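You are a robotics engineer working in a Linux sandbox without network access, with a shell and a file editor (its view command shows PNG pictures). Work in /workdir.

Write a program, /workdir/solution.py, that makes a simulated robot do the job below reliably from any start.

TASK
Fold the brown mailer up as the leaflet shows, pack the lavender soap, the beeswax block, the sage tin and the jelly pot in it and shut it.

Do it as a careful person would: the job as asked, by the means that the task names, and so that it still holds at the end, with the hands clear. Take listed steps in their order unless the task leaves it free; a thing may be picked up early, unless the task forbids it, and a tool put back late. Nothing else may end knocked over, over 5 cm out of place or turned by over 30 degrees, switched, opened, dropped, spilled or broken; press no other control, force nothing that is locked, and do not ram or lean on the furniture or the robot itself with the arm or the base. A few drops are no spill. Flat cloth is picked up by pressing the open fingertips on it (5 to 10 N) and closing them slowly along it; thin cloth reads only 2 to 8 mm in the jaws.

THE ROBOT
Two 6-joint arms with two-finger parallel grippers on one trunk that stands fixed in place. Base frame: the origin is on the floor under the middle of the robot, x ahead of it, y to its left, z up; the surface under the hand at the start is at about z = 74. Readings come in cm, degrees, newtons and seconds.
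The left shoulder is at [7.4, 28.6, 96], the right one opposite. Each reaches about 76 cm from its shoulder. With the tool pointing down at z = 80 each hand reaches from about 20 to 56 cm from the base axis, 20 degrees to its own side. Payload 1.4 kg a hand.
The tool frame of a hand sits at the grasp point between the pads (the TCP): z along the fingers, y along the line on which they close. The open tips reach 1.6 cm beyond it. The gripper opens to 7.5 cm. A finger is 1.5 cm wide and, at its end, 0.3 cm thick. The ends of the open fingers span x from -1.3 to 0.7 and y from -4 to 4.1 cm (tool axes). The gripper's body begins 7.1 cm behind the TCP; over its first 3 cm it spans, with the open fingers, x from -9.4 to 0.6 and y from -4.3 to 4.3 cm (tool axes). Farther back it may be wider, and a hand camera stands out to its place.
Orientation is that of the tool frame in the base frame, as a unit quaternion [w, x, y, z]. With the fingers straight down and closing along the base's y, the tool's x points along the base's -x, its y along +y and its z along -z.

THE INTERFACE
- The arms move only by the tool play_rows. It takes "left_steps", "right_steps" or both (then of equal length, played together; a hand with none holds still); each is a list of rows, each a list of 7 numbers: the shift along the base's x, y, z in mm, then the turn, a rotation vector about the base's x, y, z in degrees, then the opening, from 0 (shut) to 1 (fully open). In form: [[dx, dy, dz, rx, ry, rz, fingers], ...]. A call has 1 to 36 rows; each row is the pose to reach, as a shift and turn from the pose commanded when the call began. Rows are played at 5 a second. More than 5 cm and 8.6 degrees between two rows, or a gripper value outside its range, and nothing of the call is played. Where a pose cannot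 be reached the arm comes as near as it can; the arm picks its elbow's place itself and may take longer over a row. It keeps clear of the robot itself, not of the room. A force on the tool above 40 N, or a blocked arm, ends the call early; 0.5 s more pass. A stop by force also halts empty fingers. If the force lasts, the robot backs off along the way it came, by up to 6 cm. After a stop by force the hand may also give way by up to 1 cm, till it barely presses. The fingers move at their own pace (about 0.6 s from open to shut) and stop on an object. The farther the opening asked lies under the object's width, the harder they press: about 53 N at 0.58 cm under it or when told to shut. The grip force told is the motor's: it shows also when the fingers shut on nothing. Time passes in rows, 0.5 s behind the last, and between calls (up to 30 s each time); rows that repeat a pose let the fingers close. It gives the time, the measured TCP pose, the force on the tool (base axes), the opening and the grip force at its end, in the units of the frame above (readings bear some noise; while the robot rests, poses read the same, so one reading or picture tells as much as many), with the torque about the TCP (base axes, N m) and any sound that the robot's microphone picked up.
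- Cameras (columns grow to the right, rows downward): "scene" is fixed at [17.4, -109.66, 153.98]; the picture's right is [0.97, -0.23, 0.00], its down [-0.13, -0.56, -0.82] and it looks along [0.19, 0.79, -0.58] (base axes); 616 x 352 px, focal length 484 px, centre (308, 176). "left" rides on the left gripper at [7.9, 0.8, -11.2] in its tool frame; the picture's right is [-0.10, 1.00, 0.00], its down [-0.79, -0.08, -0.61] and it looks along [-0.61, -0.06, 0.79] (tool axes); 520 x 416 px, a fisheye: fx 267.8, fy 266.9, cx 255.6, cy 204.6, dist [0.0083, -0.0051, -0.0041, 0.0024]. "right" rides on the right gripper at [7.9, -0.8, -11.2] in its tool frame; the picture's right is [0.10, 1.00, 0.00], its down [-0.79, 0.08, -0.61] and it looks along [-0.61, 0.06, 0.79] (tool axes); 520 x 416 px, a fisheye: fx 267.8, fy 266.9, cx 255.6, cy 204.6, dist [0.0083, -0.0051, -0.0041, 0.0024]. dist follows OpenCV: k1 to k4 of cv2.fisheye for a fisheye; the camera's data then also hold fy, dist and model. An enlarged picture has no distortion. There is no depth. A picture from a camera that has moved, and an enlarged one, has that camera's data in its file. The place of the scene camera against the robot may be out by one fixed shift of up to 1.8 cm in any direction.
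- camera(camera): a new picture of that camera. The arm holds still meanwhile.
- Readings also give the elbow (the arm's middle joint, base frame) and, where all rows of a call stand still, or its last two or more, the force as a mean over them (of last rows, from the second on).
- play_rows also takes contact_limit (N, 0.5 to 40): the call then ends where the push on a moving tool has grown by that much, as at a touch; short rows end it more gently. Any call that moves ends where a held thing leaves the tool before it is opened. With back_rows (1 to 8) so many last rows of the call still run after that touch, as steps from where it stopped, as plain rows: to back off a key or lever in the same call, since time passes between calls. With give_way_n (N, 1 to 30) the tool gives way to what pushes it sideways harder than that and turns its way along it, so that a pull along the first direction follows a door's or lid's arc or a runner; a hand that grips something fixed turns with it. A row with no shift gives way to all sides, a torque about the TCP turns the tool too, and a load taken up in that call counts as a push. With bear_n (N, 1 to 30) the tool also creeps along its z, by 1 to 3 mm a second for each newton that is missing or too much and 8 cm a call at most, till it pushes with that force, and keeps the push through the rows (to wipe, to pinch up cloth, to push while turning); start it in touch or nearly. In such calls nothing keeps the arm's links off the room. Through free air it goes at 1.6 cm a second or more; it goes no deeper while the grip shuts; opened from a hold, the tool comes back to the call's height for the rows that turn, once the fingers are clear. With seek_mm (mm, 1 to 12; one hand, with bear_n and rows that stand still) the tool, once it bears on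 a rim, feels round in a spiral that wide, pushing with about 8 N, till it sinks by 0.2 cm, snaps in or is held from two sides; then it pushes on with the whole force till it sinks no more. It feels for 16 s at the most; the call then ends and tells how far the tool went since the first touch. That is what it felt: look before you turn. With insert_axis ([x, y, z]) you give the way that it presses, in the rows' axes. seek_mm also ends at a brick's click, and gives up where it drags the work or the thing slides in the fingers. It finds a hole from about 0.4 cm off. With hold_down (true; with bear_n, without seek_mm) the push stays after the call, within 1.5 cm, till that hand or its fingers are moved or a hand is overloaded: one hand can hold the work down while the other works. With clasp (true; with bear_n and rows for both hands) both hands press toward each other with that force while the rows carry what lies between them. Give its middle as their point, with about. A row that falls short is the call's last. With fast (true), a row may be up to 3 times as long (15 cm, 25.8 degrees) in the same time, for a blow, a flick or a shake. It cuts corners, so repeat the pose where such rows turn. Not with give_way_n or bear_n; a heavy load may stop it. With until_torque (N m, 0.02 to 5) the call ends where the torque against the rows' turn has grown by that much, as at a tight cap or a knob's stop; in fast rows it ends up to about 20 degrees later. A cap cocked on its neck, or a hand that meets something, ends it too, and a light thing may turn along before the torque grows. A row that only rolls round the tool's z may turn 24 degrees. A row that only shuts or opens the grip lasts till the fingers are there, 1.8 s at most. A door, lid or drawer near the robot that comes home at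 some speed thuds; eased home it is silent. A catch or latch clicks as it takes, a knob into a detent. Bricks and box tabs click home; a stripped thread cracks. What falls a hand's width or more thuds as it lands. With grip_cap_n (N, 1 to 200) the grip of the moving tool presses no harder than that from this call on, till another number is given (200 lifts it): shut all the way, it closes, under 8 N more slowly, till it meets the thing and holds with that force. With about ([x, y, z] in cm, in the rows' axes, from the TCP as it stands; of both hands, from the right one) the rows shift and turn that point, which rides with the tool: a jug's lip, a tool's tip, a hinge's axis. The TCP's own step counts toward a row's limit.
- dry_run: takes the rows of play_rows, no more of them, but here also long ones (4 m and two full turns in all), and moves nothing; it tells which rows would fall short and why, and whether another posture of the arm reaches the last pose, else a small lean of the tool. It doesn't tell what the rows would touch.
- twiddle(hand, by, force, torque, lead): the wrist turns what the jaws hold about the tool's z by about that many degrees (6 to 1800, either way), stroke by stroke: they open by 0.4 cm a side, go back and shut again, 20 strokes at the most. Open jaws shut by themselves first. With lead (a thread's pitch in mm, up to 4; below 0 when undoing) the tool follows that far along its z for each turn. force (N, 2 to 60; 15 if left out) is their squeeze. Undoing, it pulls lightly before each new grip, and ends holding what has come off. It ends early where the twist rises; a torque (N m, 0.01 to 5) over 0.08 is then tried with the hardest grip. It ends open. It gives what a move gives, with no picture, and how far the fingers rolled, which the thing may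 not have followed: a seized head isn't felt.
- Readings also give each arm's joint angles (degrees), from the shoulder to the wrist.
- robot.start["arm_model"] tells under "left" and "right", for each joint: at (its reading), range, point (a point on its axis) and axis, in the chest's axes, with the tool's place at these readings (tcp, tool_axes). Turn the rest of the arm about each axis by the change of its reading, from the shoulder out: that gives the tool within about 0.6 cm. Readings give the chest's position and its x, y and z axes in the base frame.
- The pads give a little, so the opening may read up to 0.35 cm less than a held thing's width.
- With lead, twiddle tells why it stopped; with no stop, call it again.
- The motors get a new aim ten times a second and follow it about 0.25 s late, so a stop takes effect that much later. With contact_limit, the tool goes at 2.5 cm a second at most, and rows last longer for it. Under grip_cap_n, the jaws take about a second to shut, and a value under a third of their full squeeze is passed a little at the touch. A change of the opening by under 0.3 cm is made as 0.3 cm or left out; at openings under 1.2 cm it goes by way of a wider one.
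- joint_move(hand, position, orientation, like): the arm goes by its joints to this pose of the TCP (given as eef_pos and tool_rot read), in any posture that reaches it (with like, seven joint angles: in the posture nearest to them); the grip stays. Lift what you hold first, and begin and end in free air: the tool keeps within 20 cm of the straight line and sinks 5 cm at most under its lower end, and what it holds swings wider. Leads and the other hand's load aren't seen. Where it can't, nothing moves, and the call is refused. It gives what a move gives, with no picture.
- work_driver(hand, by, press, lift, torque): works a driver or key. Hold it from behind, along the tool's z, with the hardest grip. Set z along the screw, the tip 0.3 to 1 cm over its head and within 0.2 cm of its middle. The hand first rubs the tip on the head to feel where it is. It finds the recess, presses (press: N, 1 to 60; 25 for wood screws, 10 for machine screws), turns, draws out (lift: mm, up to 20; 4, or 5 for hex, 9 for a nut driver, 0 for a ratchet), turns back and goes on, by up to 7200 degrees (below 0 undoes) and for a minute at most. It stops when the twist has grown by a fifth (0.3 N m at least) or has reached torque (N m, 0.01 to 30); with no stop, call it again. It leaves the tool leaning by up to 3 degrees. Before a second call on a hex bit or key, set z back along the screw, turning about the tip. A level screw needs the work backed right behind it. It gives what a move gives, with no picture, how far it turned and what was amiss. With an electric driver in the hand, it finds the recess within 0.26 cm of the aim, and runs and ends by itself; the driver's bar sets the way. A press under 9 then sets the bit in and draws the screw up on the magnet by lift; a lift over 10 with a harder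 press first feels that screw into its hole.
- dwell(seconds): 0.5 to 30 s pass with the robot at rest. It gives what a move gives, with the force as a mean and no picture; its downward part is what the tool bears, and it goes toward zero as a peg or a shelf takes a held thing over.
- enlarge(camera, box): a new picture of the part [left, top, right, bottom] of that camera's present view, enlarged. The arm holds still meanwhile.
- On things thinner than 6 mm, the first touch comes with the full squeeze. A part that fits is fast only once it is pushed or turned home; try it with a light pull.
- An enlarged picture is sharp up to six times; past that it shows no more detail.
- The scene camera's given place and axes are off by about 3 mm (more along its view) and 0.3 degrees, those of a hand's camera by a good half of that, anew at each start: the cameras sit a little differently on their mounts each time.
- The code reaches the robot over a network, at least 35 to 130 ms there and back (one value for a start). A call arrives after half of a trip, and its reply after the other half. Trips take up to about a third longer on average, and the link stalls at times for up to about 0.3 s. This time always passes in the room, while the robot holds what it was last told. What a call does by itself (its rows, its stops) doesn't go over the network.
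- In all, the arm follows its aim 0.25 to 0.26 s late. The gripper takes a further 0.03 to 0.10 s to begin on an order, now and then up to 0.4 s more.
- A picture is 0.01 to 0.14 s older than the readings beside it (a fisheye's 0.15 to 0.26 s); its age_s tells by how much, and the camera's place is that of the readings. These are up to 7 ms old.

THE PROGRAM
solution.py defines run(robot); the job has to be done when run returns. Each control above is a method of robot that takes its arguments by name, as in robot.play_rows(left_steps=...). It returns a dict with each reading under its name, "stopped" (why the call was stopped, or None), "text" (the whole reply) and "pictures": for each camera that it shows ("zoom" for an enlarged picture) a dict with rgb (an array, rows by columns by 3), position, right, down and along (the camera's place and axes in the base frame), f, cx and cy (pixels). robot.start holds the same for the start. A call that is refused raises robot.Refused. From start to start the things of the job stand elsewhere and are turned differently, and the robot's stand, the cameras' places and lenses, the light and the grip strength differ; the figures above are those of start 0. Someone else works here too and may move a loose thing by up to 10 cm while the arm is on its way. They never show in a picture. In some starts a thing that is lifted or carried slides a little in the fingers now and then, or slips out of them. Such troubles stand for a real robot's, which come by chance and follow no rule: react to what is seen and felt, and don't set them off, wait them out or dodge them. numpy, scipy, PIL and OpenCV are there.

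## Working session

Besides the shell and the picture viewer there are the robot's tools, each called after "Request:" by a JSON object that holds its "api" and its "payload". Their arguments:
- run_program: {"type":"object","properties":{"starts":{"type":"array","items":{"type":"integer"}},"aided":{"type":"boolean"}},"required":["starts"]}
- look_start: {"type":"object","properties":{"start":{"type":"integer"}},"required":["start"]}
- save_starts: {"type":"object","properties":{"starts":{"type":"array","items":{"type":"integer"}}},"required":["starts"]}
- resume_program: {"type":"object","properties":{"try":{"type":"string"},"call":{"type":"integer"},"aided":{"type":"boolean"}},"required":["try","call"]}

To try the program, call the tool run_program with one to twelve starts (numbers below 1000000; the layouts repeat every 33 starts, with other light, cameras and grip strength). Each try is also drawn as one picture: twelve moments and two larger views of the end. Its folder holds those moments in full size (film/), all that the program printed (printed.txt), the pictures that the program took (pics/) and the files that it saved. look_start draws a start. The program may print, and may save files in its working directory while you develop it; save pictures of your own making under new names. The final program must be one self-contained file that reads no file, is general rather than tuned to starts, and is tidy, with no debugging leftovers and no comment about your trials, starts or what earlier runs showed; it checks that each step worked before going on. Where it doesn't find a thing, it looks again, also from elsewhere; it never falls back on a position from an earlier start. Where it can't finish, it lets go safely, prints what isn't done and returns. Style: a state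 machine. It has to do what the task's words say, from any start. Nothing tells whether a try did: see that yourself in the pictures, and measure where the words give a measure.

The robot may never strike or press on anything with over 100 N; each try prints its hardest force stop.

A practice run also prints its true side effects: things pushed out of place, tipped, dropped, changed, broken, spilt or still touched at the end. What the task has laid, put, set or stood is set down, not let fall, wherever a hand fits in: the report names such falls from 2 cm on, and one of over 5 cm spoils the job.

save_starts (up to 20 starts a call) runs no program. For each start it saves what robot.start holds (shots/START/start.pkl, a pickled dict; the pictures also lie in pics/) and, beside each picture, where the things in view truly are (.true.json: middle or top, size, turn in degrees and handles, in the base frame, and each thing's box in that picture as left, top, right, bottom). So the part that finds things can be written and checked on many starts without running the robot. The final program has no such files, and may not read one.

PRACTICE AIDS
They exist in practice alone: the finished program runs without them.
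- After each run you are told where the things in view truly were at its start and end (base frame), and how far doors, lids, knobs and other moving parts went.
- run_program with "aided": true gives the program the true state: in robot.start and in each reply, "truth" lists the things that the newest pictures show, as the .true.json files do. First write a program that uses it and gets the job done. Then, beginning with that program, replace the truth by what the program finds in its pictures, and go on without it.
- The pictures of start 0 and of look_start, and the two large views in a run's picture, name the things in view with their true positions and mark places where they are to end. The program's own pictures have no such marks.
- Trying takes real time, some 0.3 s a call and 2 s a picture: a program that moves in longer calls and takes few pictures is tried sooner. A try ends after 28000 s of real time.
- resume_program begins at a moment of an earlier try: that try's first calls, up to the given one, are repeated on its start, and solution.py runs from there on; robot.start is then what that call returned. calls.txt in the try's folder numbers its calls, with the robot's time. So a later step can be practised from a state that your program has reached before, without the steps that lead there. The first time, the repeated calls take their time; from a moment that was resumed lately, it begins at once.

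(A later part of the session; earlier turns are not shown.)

```bash
cd /workdir/dev && cat src/f_plan.py; cat x_r.py; cat b.sh s.sh; cat off.py
```

```text
# ---------------------------------------------------------------- keeping clear of things

PLATE_FRONT, PLATE_TOP = 15.0, 90.5
BLADE = ((1.2, -0.5, 0.4), (0.0, -1.5, 0.55), (-1.5, -2.8, 1.0), (-3.0, -4.0, 1.5), (-4.4, -5.4, 2.1), (-5.6, -8.2, 2.3))


def hand_balls(width):
    """Balls (x, y, z, radius; tool frame) that fill the hand, the fingers first."""
    fingers = [(x, s * min(width / 2 + t / 2, 4.3 - t / 2), z, max(t / 2, 0.3))
               for z, far, t in BLADE for s in (1, -1)
               for x in np.linspace(0.65 - max(t / 2, 0.3), far, 2 + int(-far / 1.8))]
    body = [(x, y, -7.55, 1.25) for x in (-8.3, -5.7, -3.1, -0.5) for y in (-3.2, -1.1, 1.1, 3.2)]
    wrist = [(-4.45, 0, z, 3.2) for z in (-11.0, -14.5, -18.0)]
    camera = [(7.9, 0, -11.2, 2.2), (4.5, 0, -11.3, 1.0), (2.5, 0, -11.3, 1.0), (0, 0, -11.3, 1.5)]
    return np.array(fingers + body + wrist + camera), len(fingers)


def arm_balls(belief, side, Q, width, load=None):
    """Centres (postures, balls, 3) and radii of the balls that fill hand and forearm."""
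    joints, foot, tip = belief.errors(side)
    R, p, points, axes = belief.chains[side].forward_many(np.atleast_2d(Q) + joints)
    balls, _ = hand_balls(width)
    if load is not None:
        balls = np.vstack([balls, load])
    s = np.linspace(0, 1, 6)[None, :, None]
    centres = np.concatenate([np.einsum('nij,mj->nmi', R, balls[:, :3] + tip) + p[:, None],
                              points[:, 2:3] * (1 - s) + points[:, 3:4] * s,
                              points[:, 4:5] + np.array([0.0, 3.8])[:, None] * axes[:, 4:5]], axis=1) + foot
    return centres, np.r_[balls[:, 3], 6.5, 6.5, 6.0, 5.2, 4.4, 4.4, 3.8, 4.3]


def room_needed(width, count):
    """Room (cm) that each of an arm's balls should keep from the things; none for the fingertips."""
    balls, _ = hand_balls(width)
    away = np.hypot(balls[:, 0], TIP - balls[:, 2])
    return np.r_[np.where(away < 2.0, 0.0, np.minimum(0.13 * away, 1.3)), np.full(count - len(balls), 1.5)]


def penalty(ratio):
    """Small where there is more room than needed (ratio 1), steep where there is none."""
    return np.exp(np.minimum(3 * (0.5 - ratio), 8))


def make_panel_points(step=0.7):
    grid = np.stack(np.meshgrid(np.arange(-13, 31, step), np.arange(-24, 24, step)), -1).reshape(-1, 2)
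    points = {}
    for i, name in enumerate(NAMES):
        inner = grid[inside_outline(PANELS[name][3], grid)]
        points[name] = np.vstack([np.c_[inner, np.full(len(inner), CARD / 2)], EDGE_PLACE[EDGE_PANEL == i]])
    return points


PANEL_POINTS = make_panel_points()


def mailer_points(box, angles, names=NAMES):
    poses = panel_poses(angles)
    return np.vstack([apply(box @ poses[name], PANEL_POINTS[name]) for name in names])


def tree_of(points):
    return cKDTree(points, leafsize=32, balanced_tree=False, compact_nodes=False)


def room_to(tree, centres, radii, enough=4.0):
    """Per posture and ball, the room to a tree's nearest point, up to what is enough."""
    room, bounds = np.zeros(centres.shape[:2]), np.ceil(radii + enough)
    for bound in np.unique(bounds):
        room[:, bounds == bound] = tree.query(centres[:, bounds == bound], distance_upper_bound=bound)[0]
    return np.minimum(room - radii, enough)


def room_to_plate(centres, radii):
    beyond = np.maximum(centres[..., [0, 2]] - (PLATE_FRONT, PLATE_TOP), 0)
    return (np.linalg.norm(beyond, axis=-1) - radii).min(axis=-1)


def room_between(centres, radii, others):
    """Per posture, the room between its balls and other balls (x, y, z, radius)."""
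    room, k = np.full(len(centres), 8.0), radii > 0.5
    for radius in np.unique(others[:, 3]):
        room = np.minimum(room, room_to(tree_of(others[others[:, 3] == radius, :3]), centres[:, k], radii[k] + radius, 8.0).min(axis=1))
    return room


class Route:
    """Finds a way in joint space that keeps one arm off the table, the robot and a cloud of points."""

    def __init__(self, belief, side, width, cloud, other, load=None):
        self.belief, self.side, self.width, self.load = belief, side, width, load
        self.tree, self.other = tree_of(cloud), other
        self.range = belief.chains[side].range + (6, -6)
        self.random = np.random.default_rng(0)

    def room(self, Q):
        """Per posture: room (cm) to the things, the table, the robot's plate and the other arm."""
        centres, radii = arm_balls(self.belief, self.side, Q, self.width, self.load)
        things = room_to(self.tree, centres, radii, 3.0).min(axis=1)
        table = (centres[..., 2] - radii).min(axis=1) - TABLE
        return np.c_[things, table, room_to_plate(centres, radii), room_between(centres, radii, self.other)]

    def free(self, a, b):
        count = 2 + int(np.abs(b - a) @ (0.9, 0.9, 0.8, 0.5, 0.4, 0.25) / 1.2)
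        Q = a + np.linspace(0, 1, count)[:, None] * (b - a)
        need = np.tile((2.2, 2.0, 1.0, 3.5), (count, 1))
        for end, room in self.ends:
            away = np.abs(Q - end) @ (0.7, 0.7, 0.6, 0.4, 0.3, 0.15)
            need = np.minimum(need, room - 0.25 + 0.12 * np.maximum(away[:, None] - 3, 0))
        return (self.room(Q[::4]) >= need[::4]).all() and (self.room(Q) >= need).all()

    def find(self, start, goal):
        self.ends = list(zip((start, goal), self.room(np.array([start, goal]))))
        if self.free(start, goal):
            return [start, goal]
        trees = [[[start]], [[goal]]]
        for attempt in range(700):
            mine, theirs = trees[attempt % 2], trees[1 - attempt % 2]
            spread = np.array([14, 14, 16, 18, 18, 20]) * min(0.4 + attempt / 60, 2.0)
            aim = start + self.random.random() * (goal - start) + spread * self.random.normal(size=6)
            aim = np.clip(aim, *self.range.T)
            branch = min(mine, key=lambda path: np.abs(path[-1] - aim).sum())
            reach = np.abs(aim - branch[-1]).max()
            aim = branch[-1] + (aim - branch[-1]) * min(1.0, self.random.uniform(4, 40) / reach)
            if not self.free(branch[-1], aim):
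                continue
            mine.append(branch + [aim])
            for path in sorted(theirs, key=lambda path: np.abs(path[-1] - aim).sum())[:2]:
                if self.free(aim, path[-1]):
                    whole = mine[-1] + path[::-1]
                    return self.shortened(whole if attempt % 2 == 0 else whole[::-1])
        return None

    def shortened(self, path):
        for _ in range(2):
            path = [a + s * (b - a) for a, b in zip(path, path[1:]) for s in (0, 0.5)] + [path[-1]]
            short, i = [path[0]], 0
            while i < len(path) - 1:
                i = next((j for j in range(len(path) - 1, i + 1, -1) if self.free(path[i], path[j])), i + 1)
                short.append(path[i])
            path = short
        return path


# ---------------------------------------------------------------- choosing how a hand stands

AWKWARD = 3.0
NOTHING = np.zeros((0, 4))
EYE, SIGHT = np.array([7.9, 0, -11.2]), unit([-0.3, 0, 1])


def hand(tip, along, back):
    """Tool pose with the fingers' ends at tip, pointing along, the camera's side towards back."""
    z = unit(along)
    x = unit(np.asarray(back, float) - z * np.dot(back, z))
    return pose(np.array([x, np.cross(z, x), z]).T, np.asarray(tip, float) - TIP * z)


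def pad(tip, along, back, push, width):
    """The same for the open finger whose inner face leads in the direction of push."""
    T = hand(tip, along, back)
    return T @ pose(p=np.sign(T[:3, 1] @ push) * width / 2 * Y)


def drawn_back(T, distance):
    return T @ pose(p=-distance * Z)


def leaning(towards, degrees):
    """Finger direction: down, leaning by degrees towards a heading."""
    return heading(towards) * np.sin(np.radians(degrees)) - Z * np.cos(np.radians(degrees))


def slanting(ahead, left):
    """Finger direction: down, leaning by these degrees towards x and towards y."""
    return unit([np.tan(np.radians(ahead)), np.tan(np.radians(left)), -1])


def make_attitudes():
    """Turns of a hand: fingers down or leaning by up to 70 degrees, rolled in steps of 20."""
    return np.array([turn(heading(towards + 90), -lean) @ turn(Z, back) @ np.diag([1.0, -1, -1])
                     for lean in range(0, 71, 10)
                     for towards in np.linspace(0, 360, max(1, round(36 * np.sin(np.radians(lean)))), endpoint=False)
                     for back in range(0, 360, 20)])


ATTITUDES = make_attitudes()


def touching(point, towards, attitudes=ATTITUDES):
    """Poses, one for each attitude, in which the shut fingertips touch this point as they push towards a direction."""
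    poses = np.tile(np.eye(4), (len(attitudes), 1, 1))
    slopes = towards @ attitudes[:, :, :2]
    corner = np.einsum('nij,nj->ni', attitudes[:, :, :2], np.clip(8 * slopes, -1, 1) * (0.6, 0.3))
    poses[:, :3, :3] = attitudes
    poses[:, :3, 3] = point - corner - TIP * attitudes[:, :, 2]
    return poses


def viewing(point, distance, attitudes=ATTITUDES):
    """Poses, one for each attitude, in which the hand's camera has a free view of a point."""
    poses = np.tile(np.eye(4), (len(attitudes), 1, 1))
    poses[:, :3, :3] = attitudes
    poses[:, :3, 3] = point - attitudes @ (EYE + distance * SIGHT)
    return poses


class Station:
    """Poses (mailer frame) among which a hand is to choose at one point of its way. folds: the fold angles that
    will have changed by then; spare: the panels that the hand is to touch there; place: where the mailer will have got to."""

    def __init__(self, poses, grip=0.0, push=(0, 0, 0), folds=None, spare=(), dislike=0.0, place=None):
        self.poses, self.grip, self.push, self.place = np.array(poses), grip, np.array(push, float), place
        self.folds, self.spare, self.dislike = folds or {}, spare, dislike + np.zeros(len(poses))

    def way(self, i):
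        return Way(self.poses[i], self.grip, self.push)


class Course:
    """The pose that a hand has chosen at each of its stations, and the greatest awkwardness among them."""

    def __init__(self, side, stations, picks, cost):
        self.side, self.stations, self.picks, self.cost = side, stations, picks, cost
        self.ways = [station.way(i) for station, i in zip(stations, picks)]


class Planner(Body):
    """Chooses poses and routes that keep clear of the mailer, the other things and the robot."""

    def __init__(self, robot):
        super().__init__(robot)
        self.cloud = np.array([[200.0, 0, 0]])

    def balls(self, side, Q=None, width=None):
        arm = self.arms[side]
        Q = np.vstack([arm.q, arm.braced(arm.aim, arm.push)]) if Q is None else Q
        centres, radii = arm_balls(self.belief, side, Q, arm.width if width is None else width)
        balls = np.c_[centres.reshape(-1, 3), np.tile(radii, len(centres))]
        return balls[balls[:, 3] > 0.5]

    def swept(self, course):
        """Balls that fill the room which an arm takes up along its course."""
        box, balls = self.belief.box, []
        for way in course.ways:
            q = self.belief.postures(course.side, box @ way.T[None])[0]
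            balls.append(self.balls(course.side, np.vstack([q, self.arms[course.side].braced(q, box[:3, :3] @ way.push)]), way.grip))
        balls = np.vstack(balls)
        return balls[np.unique(np.round(balls * (1, 1, 1, 10)), axis=0, return_index=True)[1]]

    def mailer(self, folds=None, spare=(), place=None):
        return mailer_points(self.belief.box if place is None else place, {**self.belief.angles, **(folds or {})},
                             [name for name in NAMES if name not in spare])

    def wake(self, course):
        """Points that fill the room through which the card swings along a course."""
        marks = [{**self.belief.angles, **station.folds} for station in course.stations]
        points = np.vstack([self.mailer({name: a[name] + s * (b[name] - a[name]) for name in a})
                            for a, b in zip(marks, marks[1:]) if a != b for s in np.linspace(0, 1, 7)] + [self.mailer()])
        return points[np.unique(np.round(points) @ (1, 1e3, 1e6), return_index=True)[1]]

    def awkwardness(self, side, station, others=NOTHING, cloud=NOTHING[:, :3], wanted=True):
        """For each pose of a station, a cost that grows as it nears the joints' ends, the things, the robot or other balls."""
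        arm, box = self.arms[side], self.belief.box if station.place is None else station.place
        Q, room = self.belief.postures(side, box @ station.poses)
        braced = arm.braced(Q, box[:3, :3] @ station.push)
        room = np.minimum(room, arm.chain.room(braced) + 2)
        total = np.full(len(Q), np.inf)
        i = np.flatnonzero((room > 3) & np.isfinite(station.dislike) & wanted)
        if not len(i):
            return total
        centres, radii = arm_balls(self.belief, side, Q[i], station.grip)
        need = room_needed(station.grip, len(radii))
        k = need > 0
        card = tree_of(np.vstack([self.mailer(station.folds, station.spare, box), cloud]))
        free = np.minimum(room_to(card, centres[:, k], radii[k] + CARD / 2, 2 * need[k]), centres[:, k, 2] - TABLE - radii[k])
        cost = penalty(room[i] / 14) + penalty((free / need[k]).min(axis=1)) + station.dislike[i]
        keep = cost < max(cost.min(), AWKWARD) + 2
        i, cost, centres = i[keep], cost[keep], centres[keep]
        free = room_to(tree_of(self.cloud), centres, radii)
        cost += penalty((free / np.maximum(need, 0.4)).min(axis=1))
        centres, radii = np.concatenate([centres, arm_balls(self.belief, side, braced[i], station.grip)[0]], axis=1), np.r_[radii, radii]
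        cost += penalty((room_to_plate(centres, radii) - 1) / 2)
        for part in np.array_split(np.argsort(cost), 1 + len(i) * len(others) // 200000):
            if cost[part[0]] < total.min():
                total[i[part]] = cost[part] + penalty((room_between(centres[part], radii, others) - 1.5) / 3)
        return total

    def plan_rigid(self, side, stations, **surroundings):
        """The course that takes the same pose of each station, with the least awkwardness."""
        costs = []
        for station in stations:
            costs.append(self.awkwardness(side, station, wanted=np.isfinite(costs[-1]) if costs else True, **surroundings))
        best = int(np.argmin(np.mean(costs, axis=0) + np.max(costs, axis=0)))
        return Course(side, stations, [best] * len(stations), max(cost[best] for cost in costs))

    def plan_supple(self, side, stations, **surroundings):
        """The course with the least awkwardness and turning in all."""
        costs = [self.awkwardness(side, station, **surroundings) for station in stations]
        usable = [np.argsort(cost)[:max(1, min(500, np.isfinite(cost).sum()))] for cost in costs]
        quats = [Rot.from_matrix(station.poses[i, :3, :3]).as_quat() for station, i in zip(stations, usable)]
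        total, came = costs[0][usable[0]], []
        for k in range(1, len(stations)):
            turned = 2 * np.degrees(np.arccos(np.minimum(np.abs(quats[k - 1] @ quats[k].T), 1)))
            paths = total[:, None] + (turned / 32) ** 2 + np.maximum(turned - 35, 0)
            came.append(paths.argmin(axis=0))
            total = paths.min(axis=0) + costs[k][usable[k]]
        chain = [int(total.argmin())]
        for step in reversed(came):
            chain.insert(0, step[chain[0]])
        picks = [i[k] for i, k in zip(usable, chain)]
        return Course(side, stations, picks, max(total.min() / len(stations), *(cost[i] for cost, i in zip(costs, picks))))

    def posture(self, side, T):
        q, room = self.belief.joints_for(side, T, None)
        if room < 1.0:
            raise Trouble(f'the {side} hand cannot reach {np.round(T[:3, 3], 1)}')
        return q

    def route(self, side, way, load=None):
        """Postures that take one tool through free air to a pose (base frame); None if no way is found."""
        arm = self.arms[side]
        width = max(arm.grip if way.grip is None else way.grip, arm.width)
        route = Route(self.belief, side, width, np.vstack([self.cloud, self.mailer()]), self.balls(OTHER[side]), load)
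        return route.find(arm.aim, self.posture(side, way.T))
import traceback
SHORT = lambda k: k.replace('frontear', 'fe').replace('backear', 'be').replace('outer', 'o').replace('inner', 'i').replace('wing', 'w').replace('top', 't')
TRUE, TOLD = {}, {}
_add = Log.add
def add(s, name, kw, r):
    _add(s, name, kw, r)
    for t in r.get('truth', []): TRUE[t['name']] = t
Log.add = add
def summary(b):
    m, a = truth_of({'truth': list(TRUE.values())}); out = []; B = b.belief
    if m:
        p = (*m['centre'][:2], wrap(m['yaw'] + 90), m['tilt'])
        if np.abs(np.subtract(p, TOLD.get('box', (0,) * 4)) * (1, 1, .3, .3)).max() > .8: TOLD['box'] = p; out.append('BOX %.1f %.1f %d' % p[:3] + (' t%d' % p[3]) * (p[3] > 1))
        e = np.r_[B.box[:2, 3] - p[:2], wrap(yaw_of(B.box) - p[2])]
        if np.abs(e * (1, 1, .4)).max() > 1.5: out.append('boxerr%s' % e)
    for k, v in B.angles.items():
        t = a.get(k, v)
        if abs(t - TOLD.get(k, 0)) > 4 or abs(t - v) > 5: TOLD[k] = t; out.append('%s %d' % (SHORT(k), round(t)) + ('(b%d)' % round(v)) * int(abs(t - v) > 3))
    for g in b.things:
        t = TRUE.get(g.name); k = g.name.split()[1]
        if t and g.pose is not None:
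            e = np.r_[g.pose[:2, 3] - t['centre'][:2], 0 if g.round else wrap(yaw_of(g.pose) - t['yaw'], 180) / 10]; p = (*t['centre'], t['tilt'] / 10, *e)
            if np.abs(np.subtract(p, TOLD.setdefault(k, (*p[:4], 0, 0, 0)))).max() > 2:
                TOLD[k] = p; c = apply(inverse(flat_pose(*m['centre'][:2], m['yaw'] + 90)), t['centre']) if m else np.zeros(3) + 99
                out.append('%s %s' % (k.upper(), 'in%s' % c if abs(c[:2]).max() < 10 else np.array(t['centre'])) + (' t%d' % t['tilt']) * (t['tilt'] > 2) + (' err%s' % e) * int(np.abs(e).max() > 1.5))
    return re.sub(r' +', ' ', ' '.join(out)).replace('[ ', '[').replace(' ]', ']')
DID = []; FAILS = []; DONE = []
def noted(name):
    f = getattr(Job, name)
    def w(self, *a, **k):
        DID.append(name + ''.join(':' + (x[0] if x in SIDES else SHORT(x)) for x in a[:1] if isinstance(x, str))); r = f(self, *a, **k)
        if isinstance(r, bool): DID[-1] += '=%d' % r
        return r
    setattr(Job, name, w)
for _n in 'flick_ear pry bend haul scoop_front raise_flap roll press_home turn_wing turn_tuck shut_lid'.split(): noted(_n)
class Stop(Exception): pass
STOP = globals().get('STOP')
def staged(name):
    f = getattr(Job, name)
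    def w(self):
        if name != 'recover':
            self.state = name; save_state(self, str(self.robot.n))
            if name == STOP: raise Stop()
        n = self.robot.n; DID.clear()
        try: r = f(self)
        except Exception as e:
            brief('#%d %s' % (n, name), *DID, '!! #%d' % self.robot.n, type(e).__name__[:3], str(e)[:110], '@', '<'.join([x.name for x in traceback.extract_tb(e.__traceback__) if x.name != 'w'][:0:-1]), '|', summary(self))
            FAILS.append(self.state)
            if FAILS.count(self.state) >= (5 if self.state in ('clear', 'pack') else 3) and isinstance(e, Trouble): raise Stop()
            raise
        if self.robot.n > n: brief('#%d %s' % (n, name), *DID, '|', summary(self)); DONE.append(tuple(DID))
        if DID and DONE[-3 - ('flick_ear' in DID[0] or 'raise_flap' in DID[0]):].count(tuple(DID)) >= 3 + ('flick_ear' in DID[0] or 'raise_flap' in DID[0]) + (name == 'back_wall' and 'bend' in DID[0]): raise Stop()
        if DID and DONE[-5:].count(tuple(DID)) == 5: raise Stop()
        return r
    setattr(Job, name, w)
for _n in list(TRIES) + ['recover']: staged(_n)
def run(robot):
    t = time.time()
    if 'STATE' in globals():
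        b = resume(robot, Job); first = b.state; b.survey = lambda: first
        for x in b.robot.last.get('truth', []): TRUE[x['name']] = x
        summary(b)
    else: b = Job(Log(robot))
    try: b.work()
    except Stop: pass
    brief('END #%d cpu %.0f real %.0f' % (b.robot.n, time.process_time(), time.time() - t))
#!/bin/bash
# brief of the newest (or given) run: b.sh [run] [tail]
n=${1:-$(ls /workdir/runs | sed "s/_.*//" | sort -n | tail -1)}; n=$(printf %03d $((10#$n)))
for d in $(ls -d /workdir/runs/${n}_* | sort -V); do echo "== ${d##*/}"; cat $d/brief.txt 2>/dev/null | tail -n ${2:-60} | cut -c1-260; grep -A12 Traceback $d/printed.txt | tail -n 6; done
#!/bin/bash
# detailed trace: s.sh run start from to
awk -v a=$3 -v b=$4 '{ if (match($0,/#[0-9]+/)) n=substr($0,RSTART+1,RLENGTH-1)+0; if (n>=a && n<=b && $1!="STATE") print }' /workdir/runs/$(printf %03d $((10#$1)))_start$2/say.txt | cut -c1-${5:-200} | head -70
from lib import *
import base64,zlib,time
for f in ('x_base.py','x_t.py'): exec(open(f).read())
np.set_printoptions(precision=1,suppress=True,linewidth=200)
VERBOSE=[False]
def say(*a):
    if VERBOSE[0]: print(*a)
def offline(k,tag,cls=None):
    d,n,last=pickle.load(open(rundir(k)+'/state_%s.pkl'%tag,'rb')); b=object.__new__(cls or Hands); b.__dict__.update({k: load_obj(v) for k, v in d.items()})
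    if not hasattr(b,'cloud'): b.cloud=np.array([[200.,0,0]]); b.holder=None; b.most=dict.fromkeys(NAMES,0.); b.keep=.66
    return b
def explain(b,c,**kw):
    for st,i in zip(c.stations,c.picks):
        Q,room=b.belief.postures(c.side,b.belief.box@st.poses[i:i+1]); C,r=arm_balls(b.belief,c.side,Q,st.grip); need=room_needed(st.grip,len(r))
        f=np.minimum(cKDTree(b.mailer(st.folds,st.spare)).query(C[0])[0]-.14,C[0,:,2]-TABLE)-r; k=np.argmin(np.where(need>0,f/np.maximum(need,.01),99))
        print('    ',{a:round(x) for a,x in st.folds.items()},describe(st.poses[i]),'q',Q[0].round().astype(int),'room %d'%room[0],'free %.1f/%.1f at'%(f[k],need[k]),apply(inverse(b.belief.box),C[0,k]),'cost %.1f'%b.awkwardness(c.side,st,**kw)[i])
def table(b,c,labels,**kw):
    C=np.array([b.awkwardness(c.side,st,**kw) for st in c.stations]).T
    R=np.array([b.belief.postures(c.side,b.belief.box@st.poses)[1] for st in c.stations]).T
    for l,row,r in zip(labels,C,R):
        if np.isfinite(row).sum()>=len(row)//2-1: print(l,' '.join('%5.1f'%x if np.isfinite(x) else ('  j%2d'%min(-q,99) if q<=3 else '  hit') for x,q in zip(row,r)))
class Fake:
    def __init__(s,i): s.start=load_start(i); s.n=0; s.last=s.start
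def fresh(i,cls=None):
    b=(cls or Hands)(Fake(i)); T=start_truth(i); b.belief.box=true_box(T); b.things=make_things()
    for g in b.things:
        t=T.get(g.name)
        if t: g.pose=flat_pose(*t['centre'][:2],t['yaw'])
    return b
def load(run,tag):
    d,n,last=pickle.load(open(glob.glob('/workdir/runs/%s/state_%s.pkl'%(run,tag))[0],'rb')); b=object.__new__(Job); b.__dict__.update({k: load_obj(v) for k, v in d.items()}); return b
def free(b):
    for g in b.things: g.pose=None
    b.far_end=b.mailer()[:,0].max(); b.mind()
```

```bash
cd /workdir/dev && cat src/d_world.py | head -210; ./b.sh 78; cat build.py; cat ed.py
```

```text
# ---------------------------------------------------------------- what the robot believes

SIDES = ('left', 'right')
SIGN = {'left': 1, 'right': -1}
OTHER = {'left': 'right', 'right': 'left'}
OFFSET_SPREAD = np.array([0.6, 1.5, 2.5, 3.5, 2.0, 2.5])
PLAY_SPREAD = np.array([0.15, 0.3, 0.4, 0.55, 0.4, 0.75])
JOINT_FRICTION = np.array([0.18, 1.1, 0.7, 0.8, 0.7, 0.95])
JOINT_STIFFNESS = np.array([80.0, 80, 80, 10, 10, 10])
FOUND = 0.4
BOX, FOLDS = slice(36, 42), slice(42, 42 + len(NAMES))


def read_pose(reply, side):
    w, x, y, z = reply[side + '_tool_rot']
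    return pose(Rot.from_quat([x, y, z, w]).as_matrix(), reply[side + '_eef_pos'])


class Belief:
    """Kalman estimate of each arm's errors (joint offsets, foot, tool, play in the
    gears), of the mailer's pose and of its fold angles."""

    def __init__(self, chains):
        self.chains = chains
        self.box = flat_pose(38, 0, 0)
        self.x = np.zeros(FOLDS.stop)
        arm = np.r_[OFFSET_SPREAD, [1.2] * 3, [0.3] * 3, PLAY_SPREAD]
        self.P = np.diag(np.r_[arm, arm, 20, 20, 0.02, 0.001, 0.001, 1.0, [0.2] * len(NAMES)] ** 2)
        for side in SIDES:
            q, _ = chains[side].solve(pose(turn(Z, -30 * SIGN[side]) @ np.diag([-1.0, 1, -1]), (35, 12 * SIGN[side], 85)))
            J = self.arm_jacobian(side, q, self.tool(side, q)[:3, 3])[:3]
            self.P = np.linalg.inv(np.linalg.inv(self.P) + J.T @ J / 0.6 ** 2)

    def copy(self):
        other = object.__new__(Belief)
        other.chains, other.box, other.x, other.P = self.chains, self.box.copy(), self.x.copy(), self.P.copy()
        return other

    def errors(self, side):
        x = self.x[18 * SIDES.index(side):]
        return x[:6] + x[12:18], x[6:9], x[9:12]

    def tool(self, side, q):
        """Where the tool truly is at these joint readings."""
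        joints, foot, tip = self.errors(side)
        return pose(p=foot) @ self.chains[side].forward(q + joints)[0] @ pose(p=tip)

    def joints_for(self, side, T, near):
        joints, foot, tip = self.errors(side)
        chain = self.chains[side]
        q, room = chain.solve(pose(p=-foot) @ T @ pose(p=-tip), None if near is None else near + joints)
        q = q - joints
        return q, room if room <= -90 else chain.room(q)

    def postures(self, side, poses):
        """The same for many poses at once."""
        joints, foot, tip = self.errors(side)
        chain = self.chains[side]
        Q, near = chain.postures(pose(p=-foot) @ poses @ pose(p=-tip))
        return Q - joints, np.where(near, chain.room(Q - joints), -90.0)

    def arm_jacobian(self, side, q, point):
        """Shift and turn (base axes) of a point on the hand for each entry of the state."""
        joints, foot, _ = self.errors(side)
        T, points, axes = self.chains[side].forward(q + joints)
        J, k = np.zeros((6, len(self.x))), 18 * SIDES.index(side)
        J[:, k:k + 6] = J[:, k + 12:k + 18] = np.vstack([np.cross(axes, point - foot - points).T, axes.T]) * np.pi / 180
        J[:3, k + 6:k + 9] = np.eye(3)
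        J[:3, k + 9:k + 12] = T[:3, :3]
        return J

    def camera(self, side, q, mount):
        """A hand camera's pose in the mailer's frame, and how it changes with the state."""
        C = self.tool(side, q) @ mount
        J = self.arm_jacobian(side, q, C[:3, 3])
        axes = self.box[:3, :3]
        J[:3, 36:39] = -axes
        J[:3, 39:42] = -np.cross(axes.T, C[:3, 3] - self.box[:3, 3]).T
        J[3:, 39:42] = -axes
        return inverse(self.box) @ C, np.vstack([C[:3, :3].T @ J[:3], C[:3, :3].T @ J[3:]])

    def shifted(self, dx):
        other = self.copy()
        other.x = self.x + dx
        other.x[BOX] = 0
        other.box = self.box @ twist(dx[BOX])
        return other

    def measured(self, row, miss, spread):
        gain = self.P @ row / (row @ self.P @ row + spread ** 2)
        other = self.shifted(gain * miss)
        other.P = self.P - np.outer(gain, row @ self.P)
        return other

    @property
    def angles(self):
        return dict(zip(NAMES, self.x[FOLDS]))

    @property
    def doubts(self):
        return dict(zip(NAMES, np.sqrt(np.diag(self.P)[FOLDS])))

    def reset(self, i, spread):
        self.P[i, :] = self.P[:, i] = 0
        self.P[i, i] = spread ** 2

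    def expect(self, name, angle, spread):
        i = FOLDS.start + NAMES.index(name)
        self.x[i] = angle
        self.reset(i, spread)

    def loosen(self, names, spread):
        for name in names:
            self.expect(name, self.angles[name], max(spread, self.doubts[name]))

    def forget_place(self, shift, degrees):
        for i, spread in ((36, shift), (37, shift), (41, np.radians(degrees))):
            self.reset(i, spread)

    def nudged(self, shift, degrees):
        """The mailer may have slid by about this much."""
        for i, spread in ((36, shift), (37, shift), (41, np.radians(degrees))):
            self.P[i, i] += spread ** 2

    def joints_moved(self, side, travel):
        """The play in a joint is taken up anew as it moves."""
        k = 18 * SIDES.index(side) + 12
        keep = np.ones(len(self.x))
        keep[k:k + 6] = np.exp(-np.abs(travel) / 6.0)
        self.x *= keep
        self.P = self.P * np.outer(keep, keep)
        self.P[range(k, k + 6), range(k, k + 6)] += (1 - keep[k:k + 6] ** 2) * PLAY_SPREAD ** 2


def refine(prior, dx, shot, panels, reaches):
    """Draws the belief onto the edges of these panels; gives the change, its information and each panel's share of matched edges."""
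    view, dx = shot['view'], dx.copy()
    information = total = np.linalg.inv(prior.P)
    matched, seen = np.zeros(len(NAMES)), np.zeros(len(NAMES))
    for reach in reaches:
        now = prior.shifted(dx)
        camera, by_state = now.camera(shot['side'], shot['q'], shot['mount'])
        edges = visible_edges(view, camera, now.angles)
        edges = subset(edges, panels[edges['panel']] & (edges['outline'] | (reach <= 4)))
        if len(edges['panel']) < 10:
            continue
        s = edge_strength(view, edges, reach)
        k = np.clip(s.argmax(axis=1), 1, 2 * reach - 1)
        n = np.arange(len(k))
        a, b, c = s[n, k - 1], s[n, k], s[n, k + 1]
        miss = k - reach + np.clip(0.5 * (a - c) / np.minimum(a - 2 * b + c, -1e-6), -1, 1)
        trust = trust_in(b) * (a > 0) * (c > 0)
        by_camera, by_angle = edge_slopes(view, camera, now.angles, edges)
        J = by_camera @ by_state
        J[:, FOLDS] = by_angle
        step = np.zeros(len(dx))
        for scale in (reach, reach / 2, reach / 4):
            w = trust / (1 + ((miss - J @ step) / max(scale, 0.8)) ** 2) ** 2 / np.where(edges['outline'], 4, 16)
            total = information + J.T @ (w[:, None] * J)
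            step = np.linalg.solve(total, J.T @ (w * miss) - information @ dx)
        dx += step
        matched = np.bincount(edges['panel'], trust * (np.abs(miss - J @ step) < 1.8), len(NAMES))
        seen = np.bincount(edges['panel'], s[:, reach] > 0, len(NAMES))
    return dx, total, matched, seen


def observe(prior, shot):
    """The belief after one picture, and the share of the mailer's edges that it found (None where too few are in view)."""
    view = shot['view']
    doubtful = np.sqrt(np.diag(prior.P)[FOLDS]) > 2.6
    sure = ~(ANCESTORS & doubtful).any(axis=1)
    dx = np.zeros(len(prior.x))
    camera, J = prior.camera(shot['side'], shot['q'], shot['mount'])
    edges = visible_edges(view, camera, prior.angles)
    edges = subset(edges, edges['outline'] & sure[edges['panel']])
    if len(edges['panel']) >= 15:
        S = J @ prior.P @ J.T
        by_camera, _ = edge_slopes(view, camera, prior.angles, edges)
        if np.median(dots(by_camera @ S, by_camera)) > 4.0 ** 2:
            dx = prior.P @ J.T @ np.linalg.solve(S + np.diag([1e-4] * 3 + [1e-6] * 3), best_camera_shift(view, edges, S))
        dx = refine(prior, dx, shot, sure, (8, 5, 3))[0]
    now = prior.shifted(dx)
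    camera, angles = now.camera(shot['side'], shot['q'], shot['mount'])[0], now.angles
    for k in np.flatnonzero(doubtful):
        name, mean, doubt = NAMES[k], prior.angles[NAMES[k]], prior.doubts[NAMES[k]]
        offsets = np.arange(0, min(2.7 * doubt, 100), 1.5 if ANCESTORS[:, k].sum() > 3 else 3.0)
        offsets = [d for d in np.r_[offsets, -offsets[1:]] if -25 < mean + d < 185]
        angles[name] = mean + max(offsets, key=lambda d: agreement(view, camera, {**angles, name: mean + d}) - 0.7 * (d / doubt) ** 2)
        dx[FOLDS.start + k] = angles[name] - mean
    panels = np.ones(len(NAMES), bool)
    for reaches in ((4, 3), (3, 3)):
        dx, total, matched, seen = refine(prior, dx, shot, panels, reaches)
        if reaches[0] == 4:
            share = matched.sum() / seen.sum() if seen.sum() >= 25 else None
            for k in np.flatnonzero(doubtful):
                if matched @ ANCESTORS[:, k] < 4 + 0.3 * seen @ ANCESTORS[:, k]:
                    panels &= ~ANCESTORS[:, k]
                    dx[FOLDS.start + k] = 0
    if share is None or share < FOUND:
        return prior, share
    result = prior.shifted(dx)
    result.P = np.linalg.inv(total)
    return result, share
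== 078_start6
#0 survey | BOX 40.1 -5.1 -3
#15 clear | TIN [44.8 32.7 75.2]
#37 back_wall flick_ear:l | 
#57 back_wall flick_ear:l | beL 26
#70 back_wall pry:l | back 19
#110 back_wall bend:back | back 38
#131 back_wall bend:back !! #144 Tro the left hand cannot reach [56.6  3.9 78.4] @ move<go<bend<crease | 
#144 recover | 
#155 back_wall bend:back !! #165 Tro the left hand cannot reach [56.7  3.7 78.4] @ move<go<bend<crease | 
#165 recover | 
#176 back_wall bend:back !! #187 Tro the left hand cannot reach [56.5  3.5 78.4] @ move<go<bend<crease | 
END #187 cpu 29 real 476
== 078_start9
#0 survey | BOX 38.7 7.8 6
#16 clear !! #21 Tro the lavender soap is not where it was @ spot<take_up | 
#21 recover | 
#32 clear | POT [42. -33.1 75.9] SOAP [51.4 -30.8 75.2]
#69 back_wall flick_ear:r | beR 9
#88 back_wall pry:r | back 21
#122 back_wall bend:back | back 15
#143 back_wall bend:back | 
#154 back_wall bend:back | back 38
#167 back_wall bend:back | BOX 37.5 8.0 2 back 73 beR 5(b12)
#189 back_wall bend:back !! #192 Tro the right hand cannot reach [51.3 -0.8 83.3] @ move<go<bend<crease | beR 5(b12)
#192 recover | 
#204 back_wall bend:back !! #213 Tro the right hand cannot reach [50.8 -0.9 83.2] @ move<go<bend<crease | 
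#213 recover | 
#225 back_wall bend:back !! #235 Tro the right hand cannot reach [50.9 -0.8 83.2] @ move<go<bend<crease | 
END #235 cpu 34 real 628
== 078_start12
#0 survey | BOX 28.2 -0.6 26
#14 clear | SOAP [45.7 -32.7 75.2]
#39 back_wall flick_ear:r | beR 12
#59 back_wall pry:r | back 22
#98 back_wall bend:back | back 42
#119 back_wall bend:back !! #119 Tro the left hand finds no place to hold the mailer @ hold<prepare<bend<crease | 
#119 recover | 
#130 back_wall bend:back !! #130 Tro the left hand finds no place to hold the mailer @ hold<prepare<bend<crease | 
#130 recover | 
#140 back_wall bend:back !! #140 Tro the left hand finds no place to hold the mailer @ hold<prepare<bend<crease | 
END #140 cpu 25 real 330
== 078_start17
#0 survey | BOX 43.4 -4.5 -2
#14 clear | BLOCK [43.5 32.7 75.]
#36 back_wall flick_ear:l | beL 5
#54 back_wall flick_ear:l | beL 26
#69 back_wall pry:l | back 20
#103 back_wall bend:back | back 38
#125 back_wall bend:back !! #145 Tro the mailer is not where it was @ watch<gauge | BOX 42.3 -4.8 1 boxerr[1.1 0.5 -4.4] back 84(b88) beL -3(b26)
#145 recover | beL -3(b26)
#157 place haul | BOX 46.1 -0.7 -12 beL -3(b26)
#174 place haul | BOX 43.4 -0.1 -5 beL -3(b30)
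#191 place haul | beL -3(b30)
END #202 cpu 34 real 568
import sys,glob
def text(extra=()):
    return ''.join(open(f).read() for f in sorted(glob.glob('/workdir/dev/src/*.py')))+''.join('\n\n'+open(f).read() for f in extra)
if __name__=='__main__':
    import base64,zlib
    args=[a for a in sys.argv[1:] if ':' not in a and '=' not in a]; t=text(['/workdir/dev/x_base.py']+['/workdir/dev/'+a for a in args] if args else [])
    for a in sys.argv[1:]:
        if ':' in a:
            k,tag=a.split(':'); f=glob.glob('/workdir/runs/%s*/state_%s.pkl'%(k,tag))[0]
            import pickle; print(f, 'call', pickle.load(open(f,'rb'))[1])
            t+='\nSTATE=%r\n'%base64.b64encode(zlib.compress(open(f,'rb').read()))
    for a in sys.argv[1:]:
        if '=' in a: t+='\n%s=%r\n'%tuple(a.split('='))
    compile(t,'solution.py','exec')
    open('/workdir/solution.py','w').write(t)
def sub(p,*pairs):
    p=p if '/' in p else '/workdir/dev/src/'+p
    s=open(p).read()
    for a,b in pairs:
        assert s.count(a)>=1,(p,a)
        s=s.replace(a,b)
    open(p,'w').write(s)
def between(p,a,b,new):
    "replace from the start of a up to (not including) b; b None = to the end"
    p=p if '/' in p else '/workdir/dev/src/'+p
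    s=open(p).read(); assert s.count(a)==1,(p,a,s.count(a)); i=s.index(a); j=len(s) if b is None else s.index(b,i+1)
    open(p,'w').write(s[:i]+new+s[j:])
```

```bash
cd /workdir/dev && sed -n 95,190p src/a_geom.py
```

```text
    return pose(p=shift) @ T


def wrap(degrees, period=360.0):
    return (degrees + period / 2) % period - period / 2


# ---------------------------------------------------------------- the mailer
# Mailer frame: origin under the middle of the floor, x towards the lid, y to
# the left. Every panel is given as it lies in the flat blank.

def mirrored(half):
    return half + [(u, -v) for u, v in reversed(half)]


def make_panels():
    """name: (parent, point on the crease, axis of the fold, outline)."""
    panels = {
        'floor': (None, (0, 0), X, mirrored([(-6.15, 9.83), (6.15, 9.83)])),
        'front': ('floor', (-6.15, 0), Y, mirrored([(-11.35, .3), (-11.7, .8), (-12.38, 1.05), (-12.38, 9.5), (-6.15, 9.5)])),
        'back': ('floor', (6.15, 0), -Y, mirrored([(6.15, 9.5), (12.42, 9.5)])),
        'lid': ('back', (12.42, 0), -Y, mirrored([(12.42, 8.72), (24.38, 8.72)])),
        'tuck': ('lid', (24.38, 0), -Y, mirrored([(24.38, 8.15), (27.7, 8.15), (28.75, 7.85), (29.55, 7.05), (29.85, 6.0)])),
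    }
    ear = [(12.2, 9.5), (12.0, 12.75), (10.63, 15.2), (6.9, 15.2), (6.48, 14.75), (6.48, 9.5)]
    wing = [(12.65, 8.72), (12.8, 9.4), (13.2, 10.4), (14.1, 11.55), (15.3, 12.55), (17.7, 14.0), (21.75, 14.0), (23.6, 8.72)]
    inner = [(-5.85, 16.81), (-5.55, 22.87), (-4.4, 22.87), (-4.2, 23.17), (-2.2, 23.17), (-2.0, 22.87),
             (2.0, 22.87), (2.2, 23.17), (4.2, 23.17), (4.4, 22.87), (5.55, 22.87), (5.85, 16.81)]
    for side, s in (('L', 1), ('R', -1)):
        for name, parent, crease, outline in (
                ('outer' + side, 'floor', 9.83, [(-6.25, 9.83), (-6.25, 16.12), (6.25, 16.12), (6.25, 9.83)]),
                ('top' + side, 'outer' + side, 16.12, [(-5.87, 16.12), (-5.87, 16.81), (5.87, 16.81), (5.87, 16.12)]),
                ('inner' + side, 'top' + side, 16.81, inner),
                ('frontear' + side, 'front', 9.5, [(-u, v) for u, v in ear]),
                ('backear' + side, 'back', 9.5, ear),
                ('wing' + side, 'lid', 8.72, wing)):
            panels[name] = (parent, (0, s * crease), s * X, [(u, s * v) for u, v in outline])
    return {name: (parent, np.array([*crease, CARD / 2]), axis, np.array(outline, float))
            for name, (parent, crease, axis, outline) in panels.items()}


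PANELS = make_panels()
NAMES = list(PANELS)


def panel_poses(angles):
    """For each panel, the pose that carries it from the flat blank to its folded place."""
    poses = {}
    for name, (parent, crease, axis, _) in PANELS.items():
        poses[name] = np.eye(4) if parent is None else poses[parent] @ about(crease, axis, angles.get(name, 0.0))
    return poses


def inside_outline(outline, points):
    a, b = outline, np.roll(outline, -1, axis=0)
    u, v = points[:, :1], points[:, 1:2]
    spans = (a[:, 1] > v) != (b[:, 1] > v)
    slope = (b[:, 0] - a[:, 0]) / np.where(b[:, 1] == a[:, 1], 1.0, b[:, 1] - a[:, 1])
    return (spans & (u < a[:, 0] + (v - a[:, 1]) * slope)).sum(axis=1) % 2 == 1


# ---------------------------------------------------------------- cameras

class View:
    """One picture with its lens and its place as the robot reads it."""

    def __init__(self, picture):
        self.rgb = np.asarray(picture['rgb'])
        self.height, self.width = self.rgb.shape[:2]
        self.f = np.array([picture['f'], picture.get('fy', picture['f'])], float)
        self.centre = np.array([picture['cx'], picture['cy']], float)
        self.dist = np.array(picture['dist'], float) if picture.get('model') == 'fisheye' else None
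        axes = np.array([picture['right'], picture['down'], picture['along']], float).T
        self.read_pose = pose(Rot.from_matrix(axes).as_matrix(), picture['position'])

    def bent(self, theta):
        k, t = self.dist, theta * theta
        return theta * (1 + t * (k[0] + t * (k[1] + t * (k[2] + t * k[3]))))

    def project(self, P):
        """Pixels of points given in the camera's frame."""
        if self.dist is None:
            return self.centre + self.f * P[..., :2] / np.maximum(P[..., 2:], 1e-3)
        r = np.maximum(np.hypot(P[..., 0], P[..., 1]), 1e-9)
        return self.centre + self.f * P[..., :2] * (self.bent(np.arctan2(r, P[..., 2])) / r)[..., None]

    def rays(self, pixels):
        q = (np.asarray(pixels, float) - self.centre) / self.f
        if self.dist is None:
            d = np.concatenate([q, np.ones(q.shape[:-1] + (1,))], axis=-1)
            return d / np.linalg.norm(d, axis=-1, keepdims=True)
        r = np.maximum(np.hypot(q[..., 0], q[..., 1]), 1e-9)
        theta = np.array(r)
        for _ in range(5):
            theta += r - self.bent(theta)
        return np.concatenate([q * (np.sin(theta) / r)[..., None], np.cos(theta)[..., None]], axis=-1)
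```

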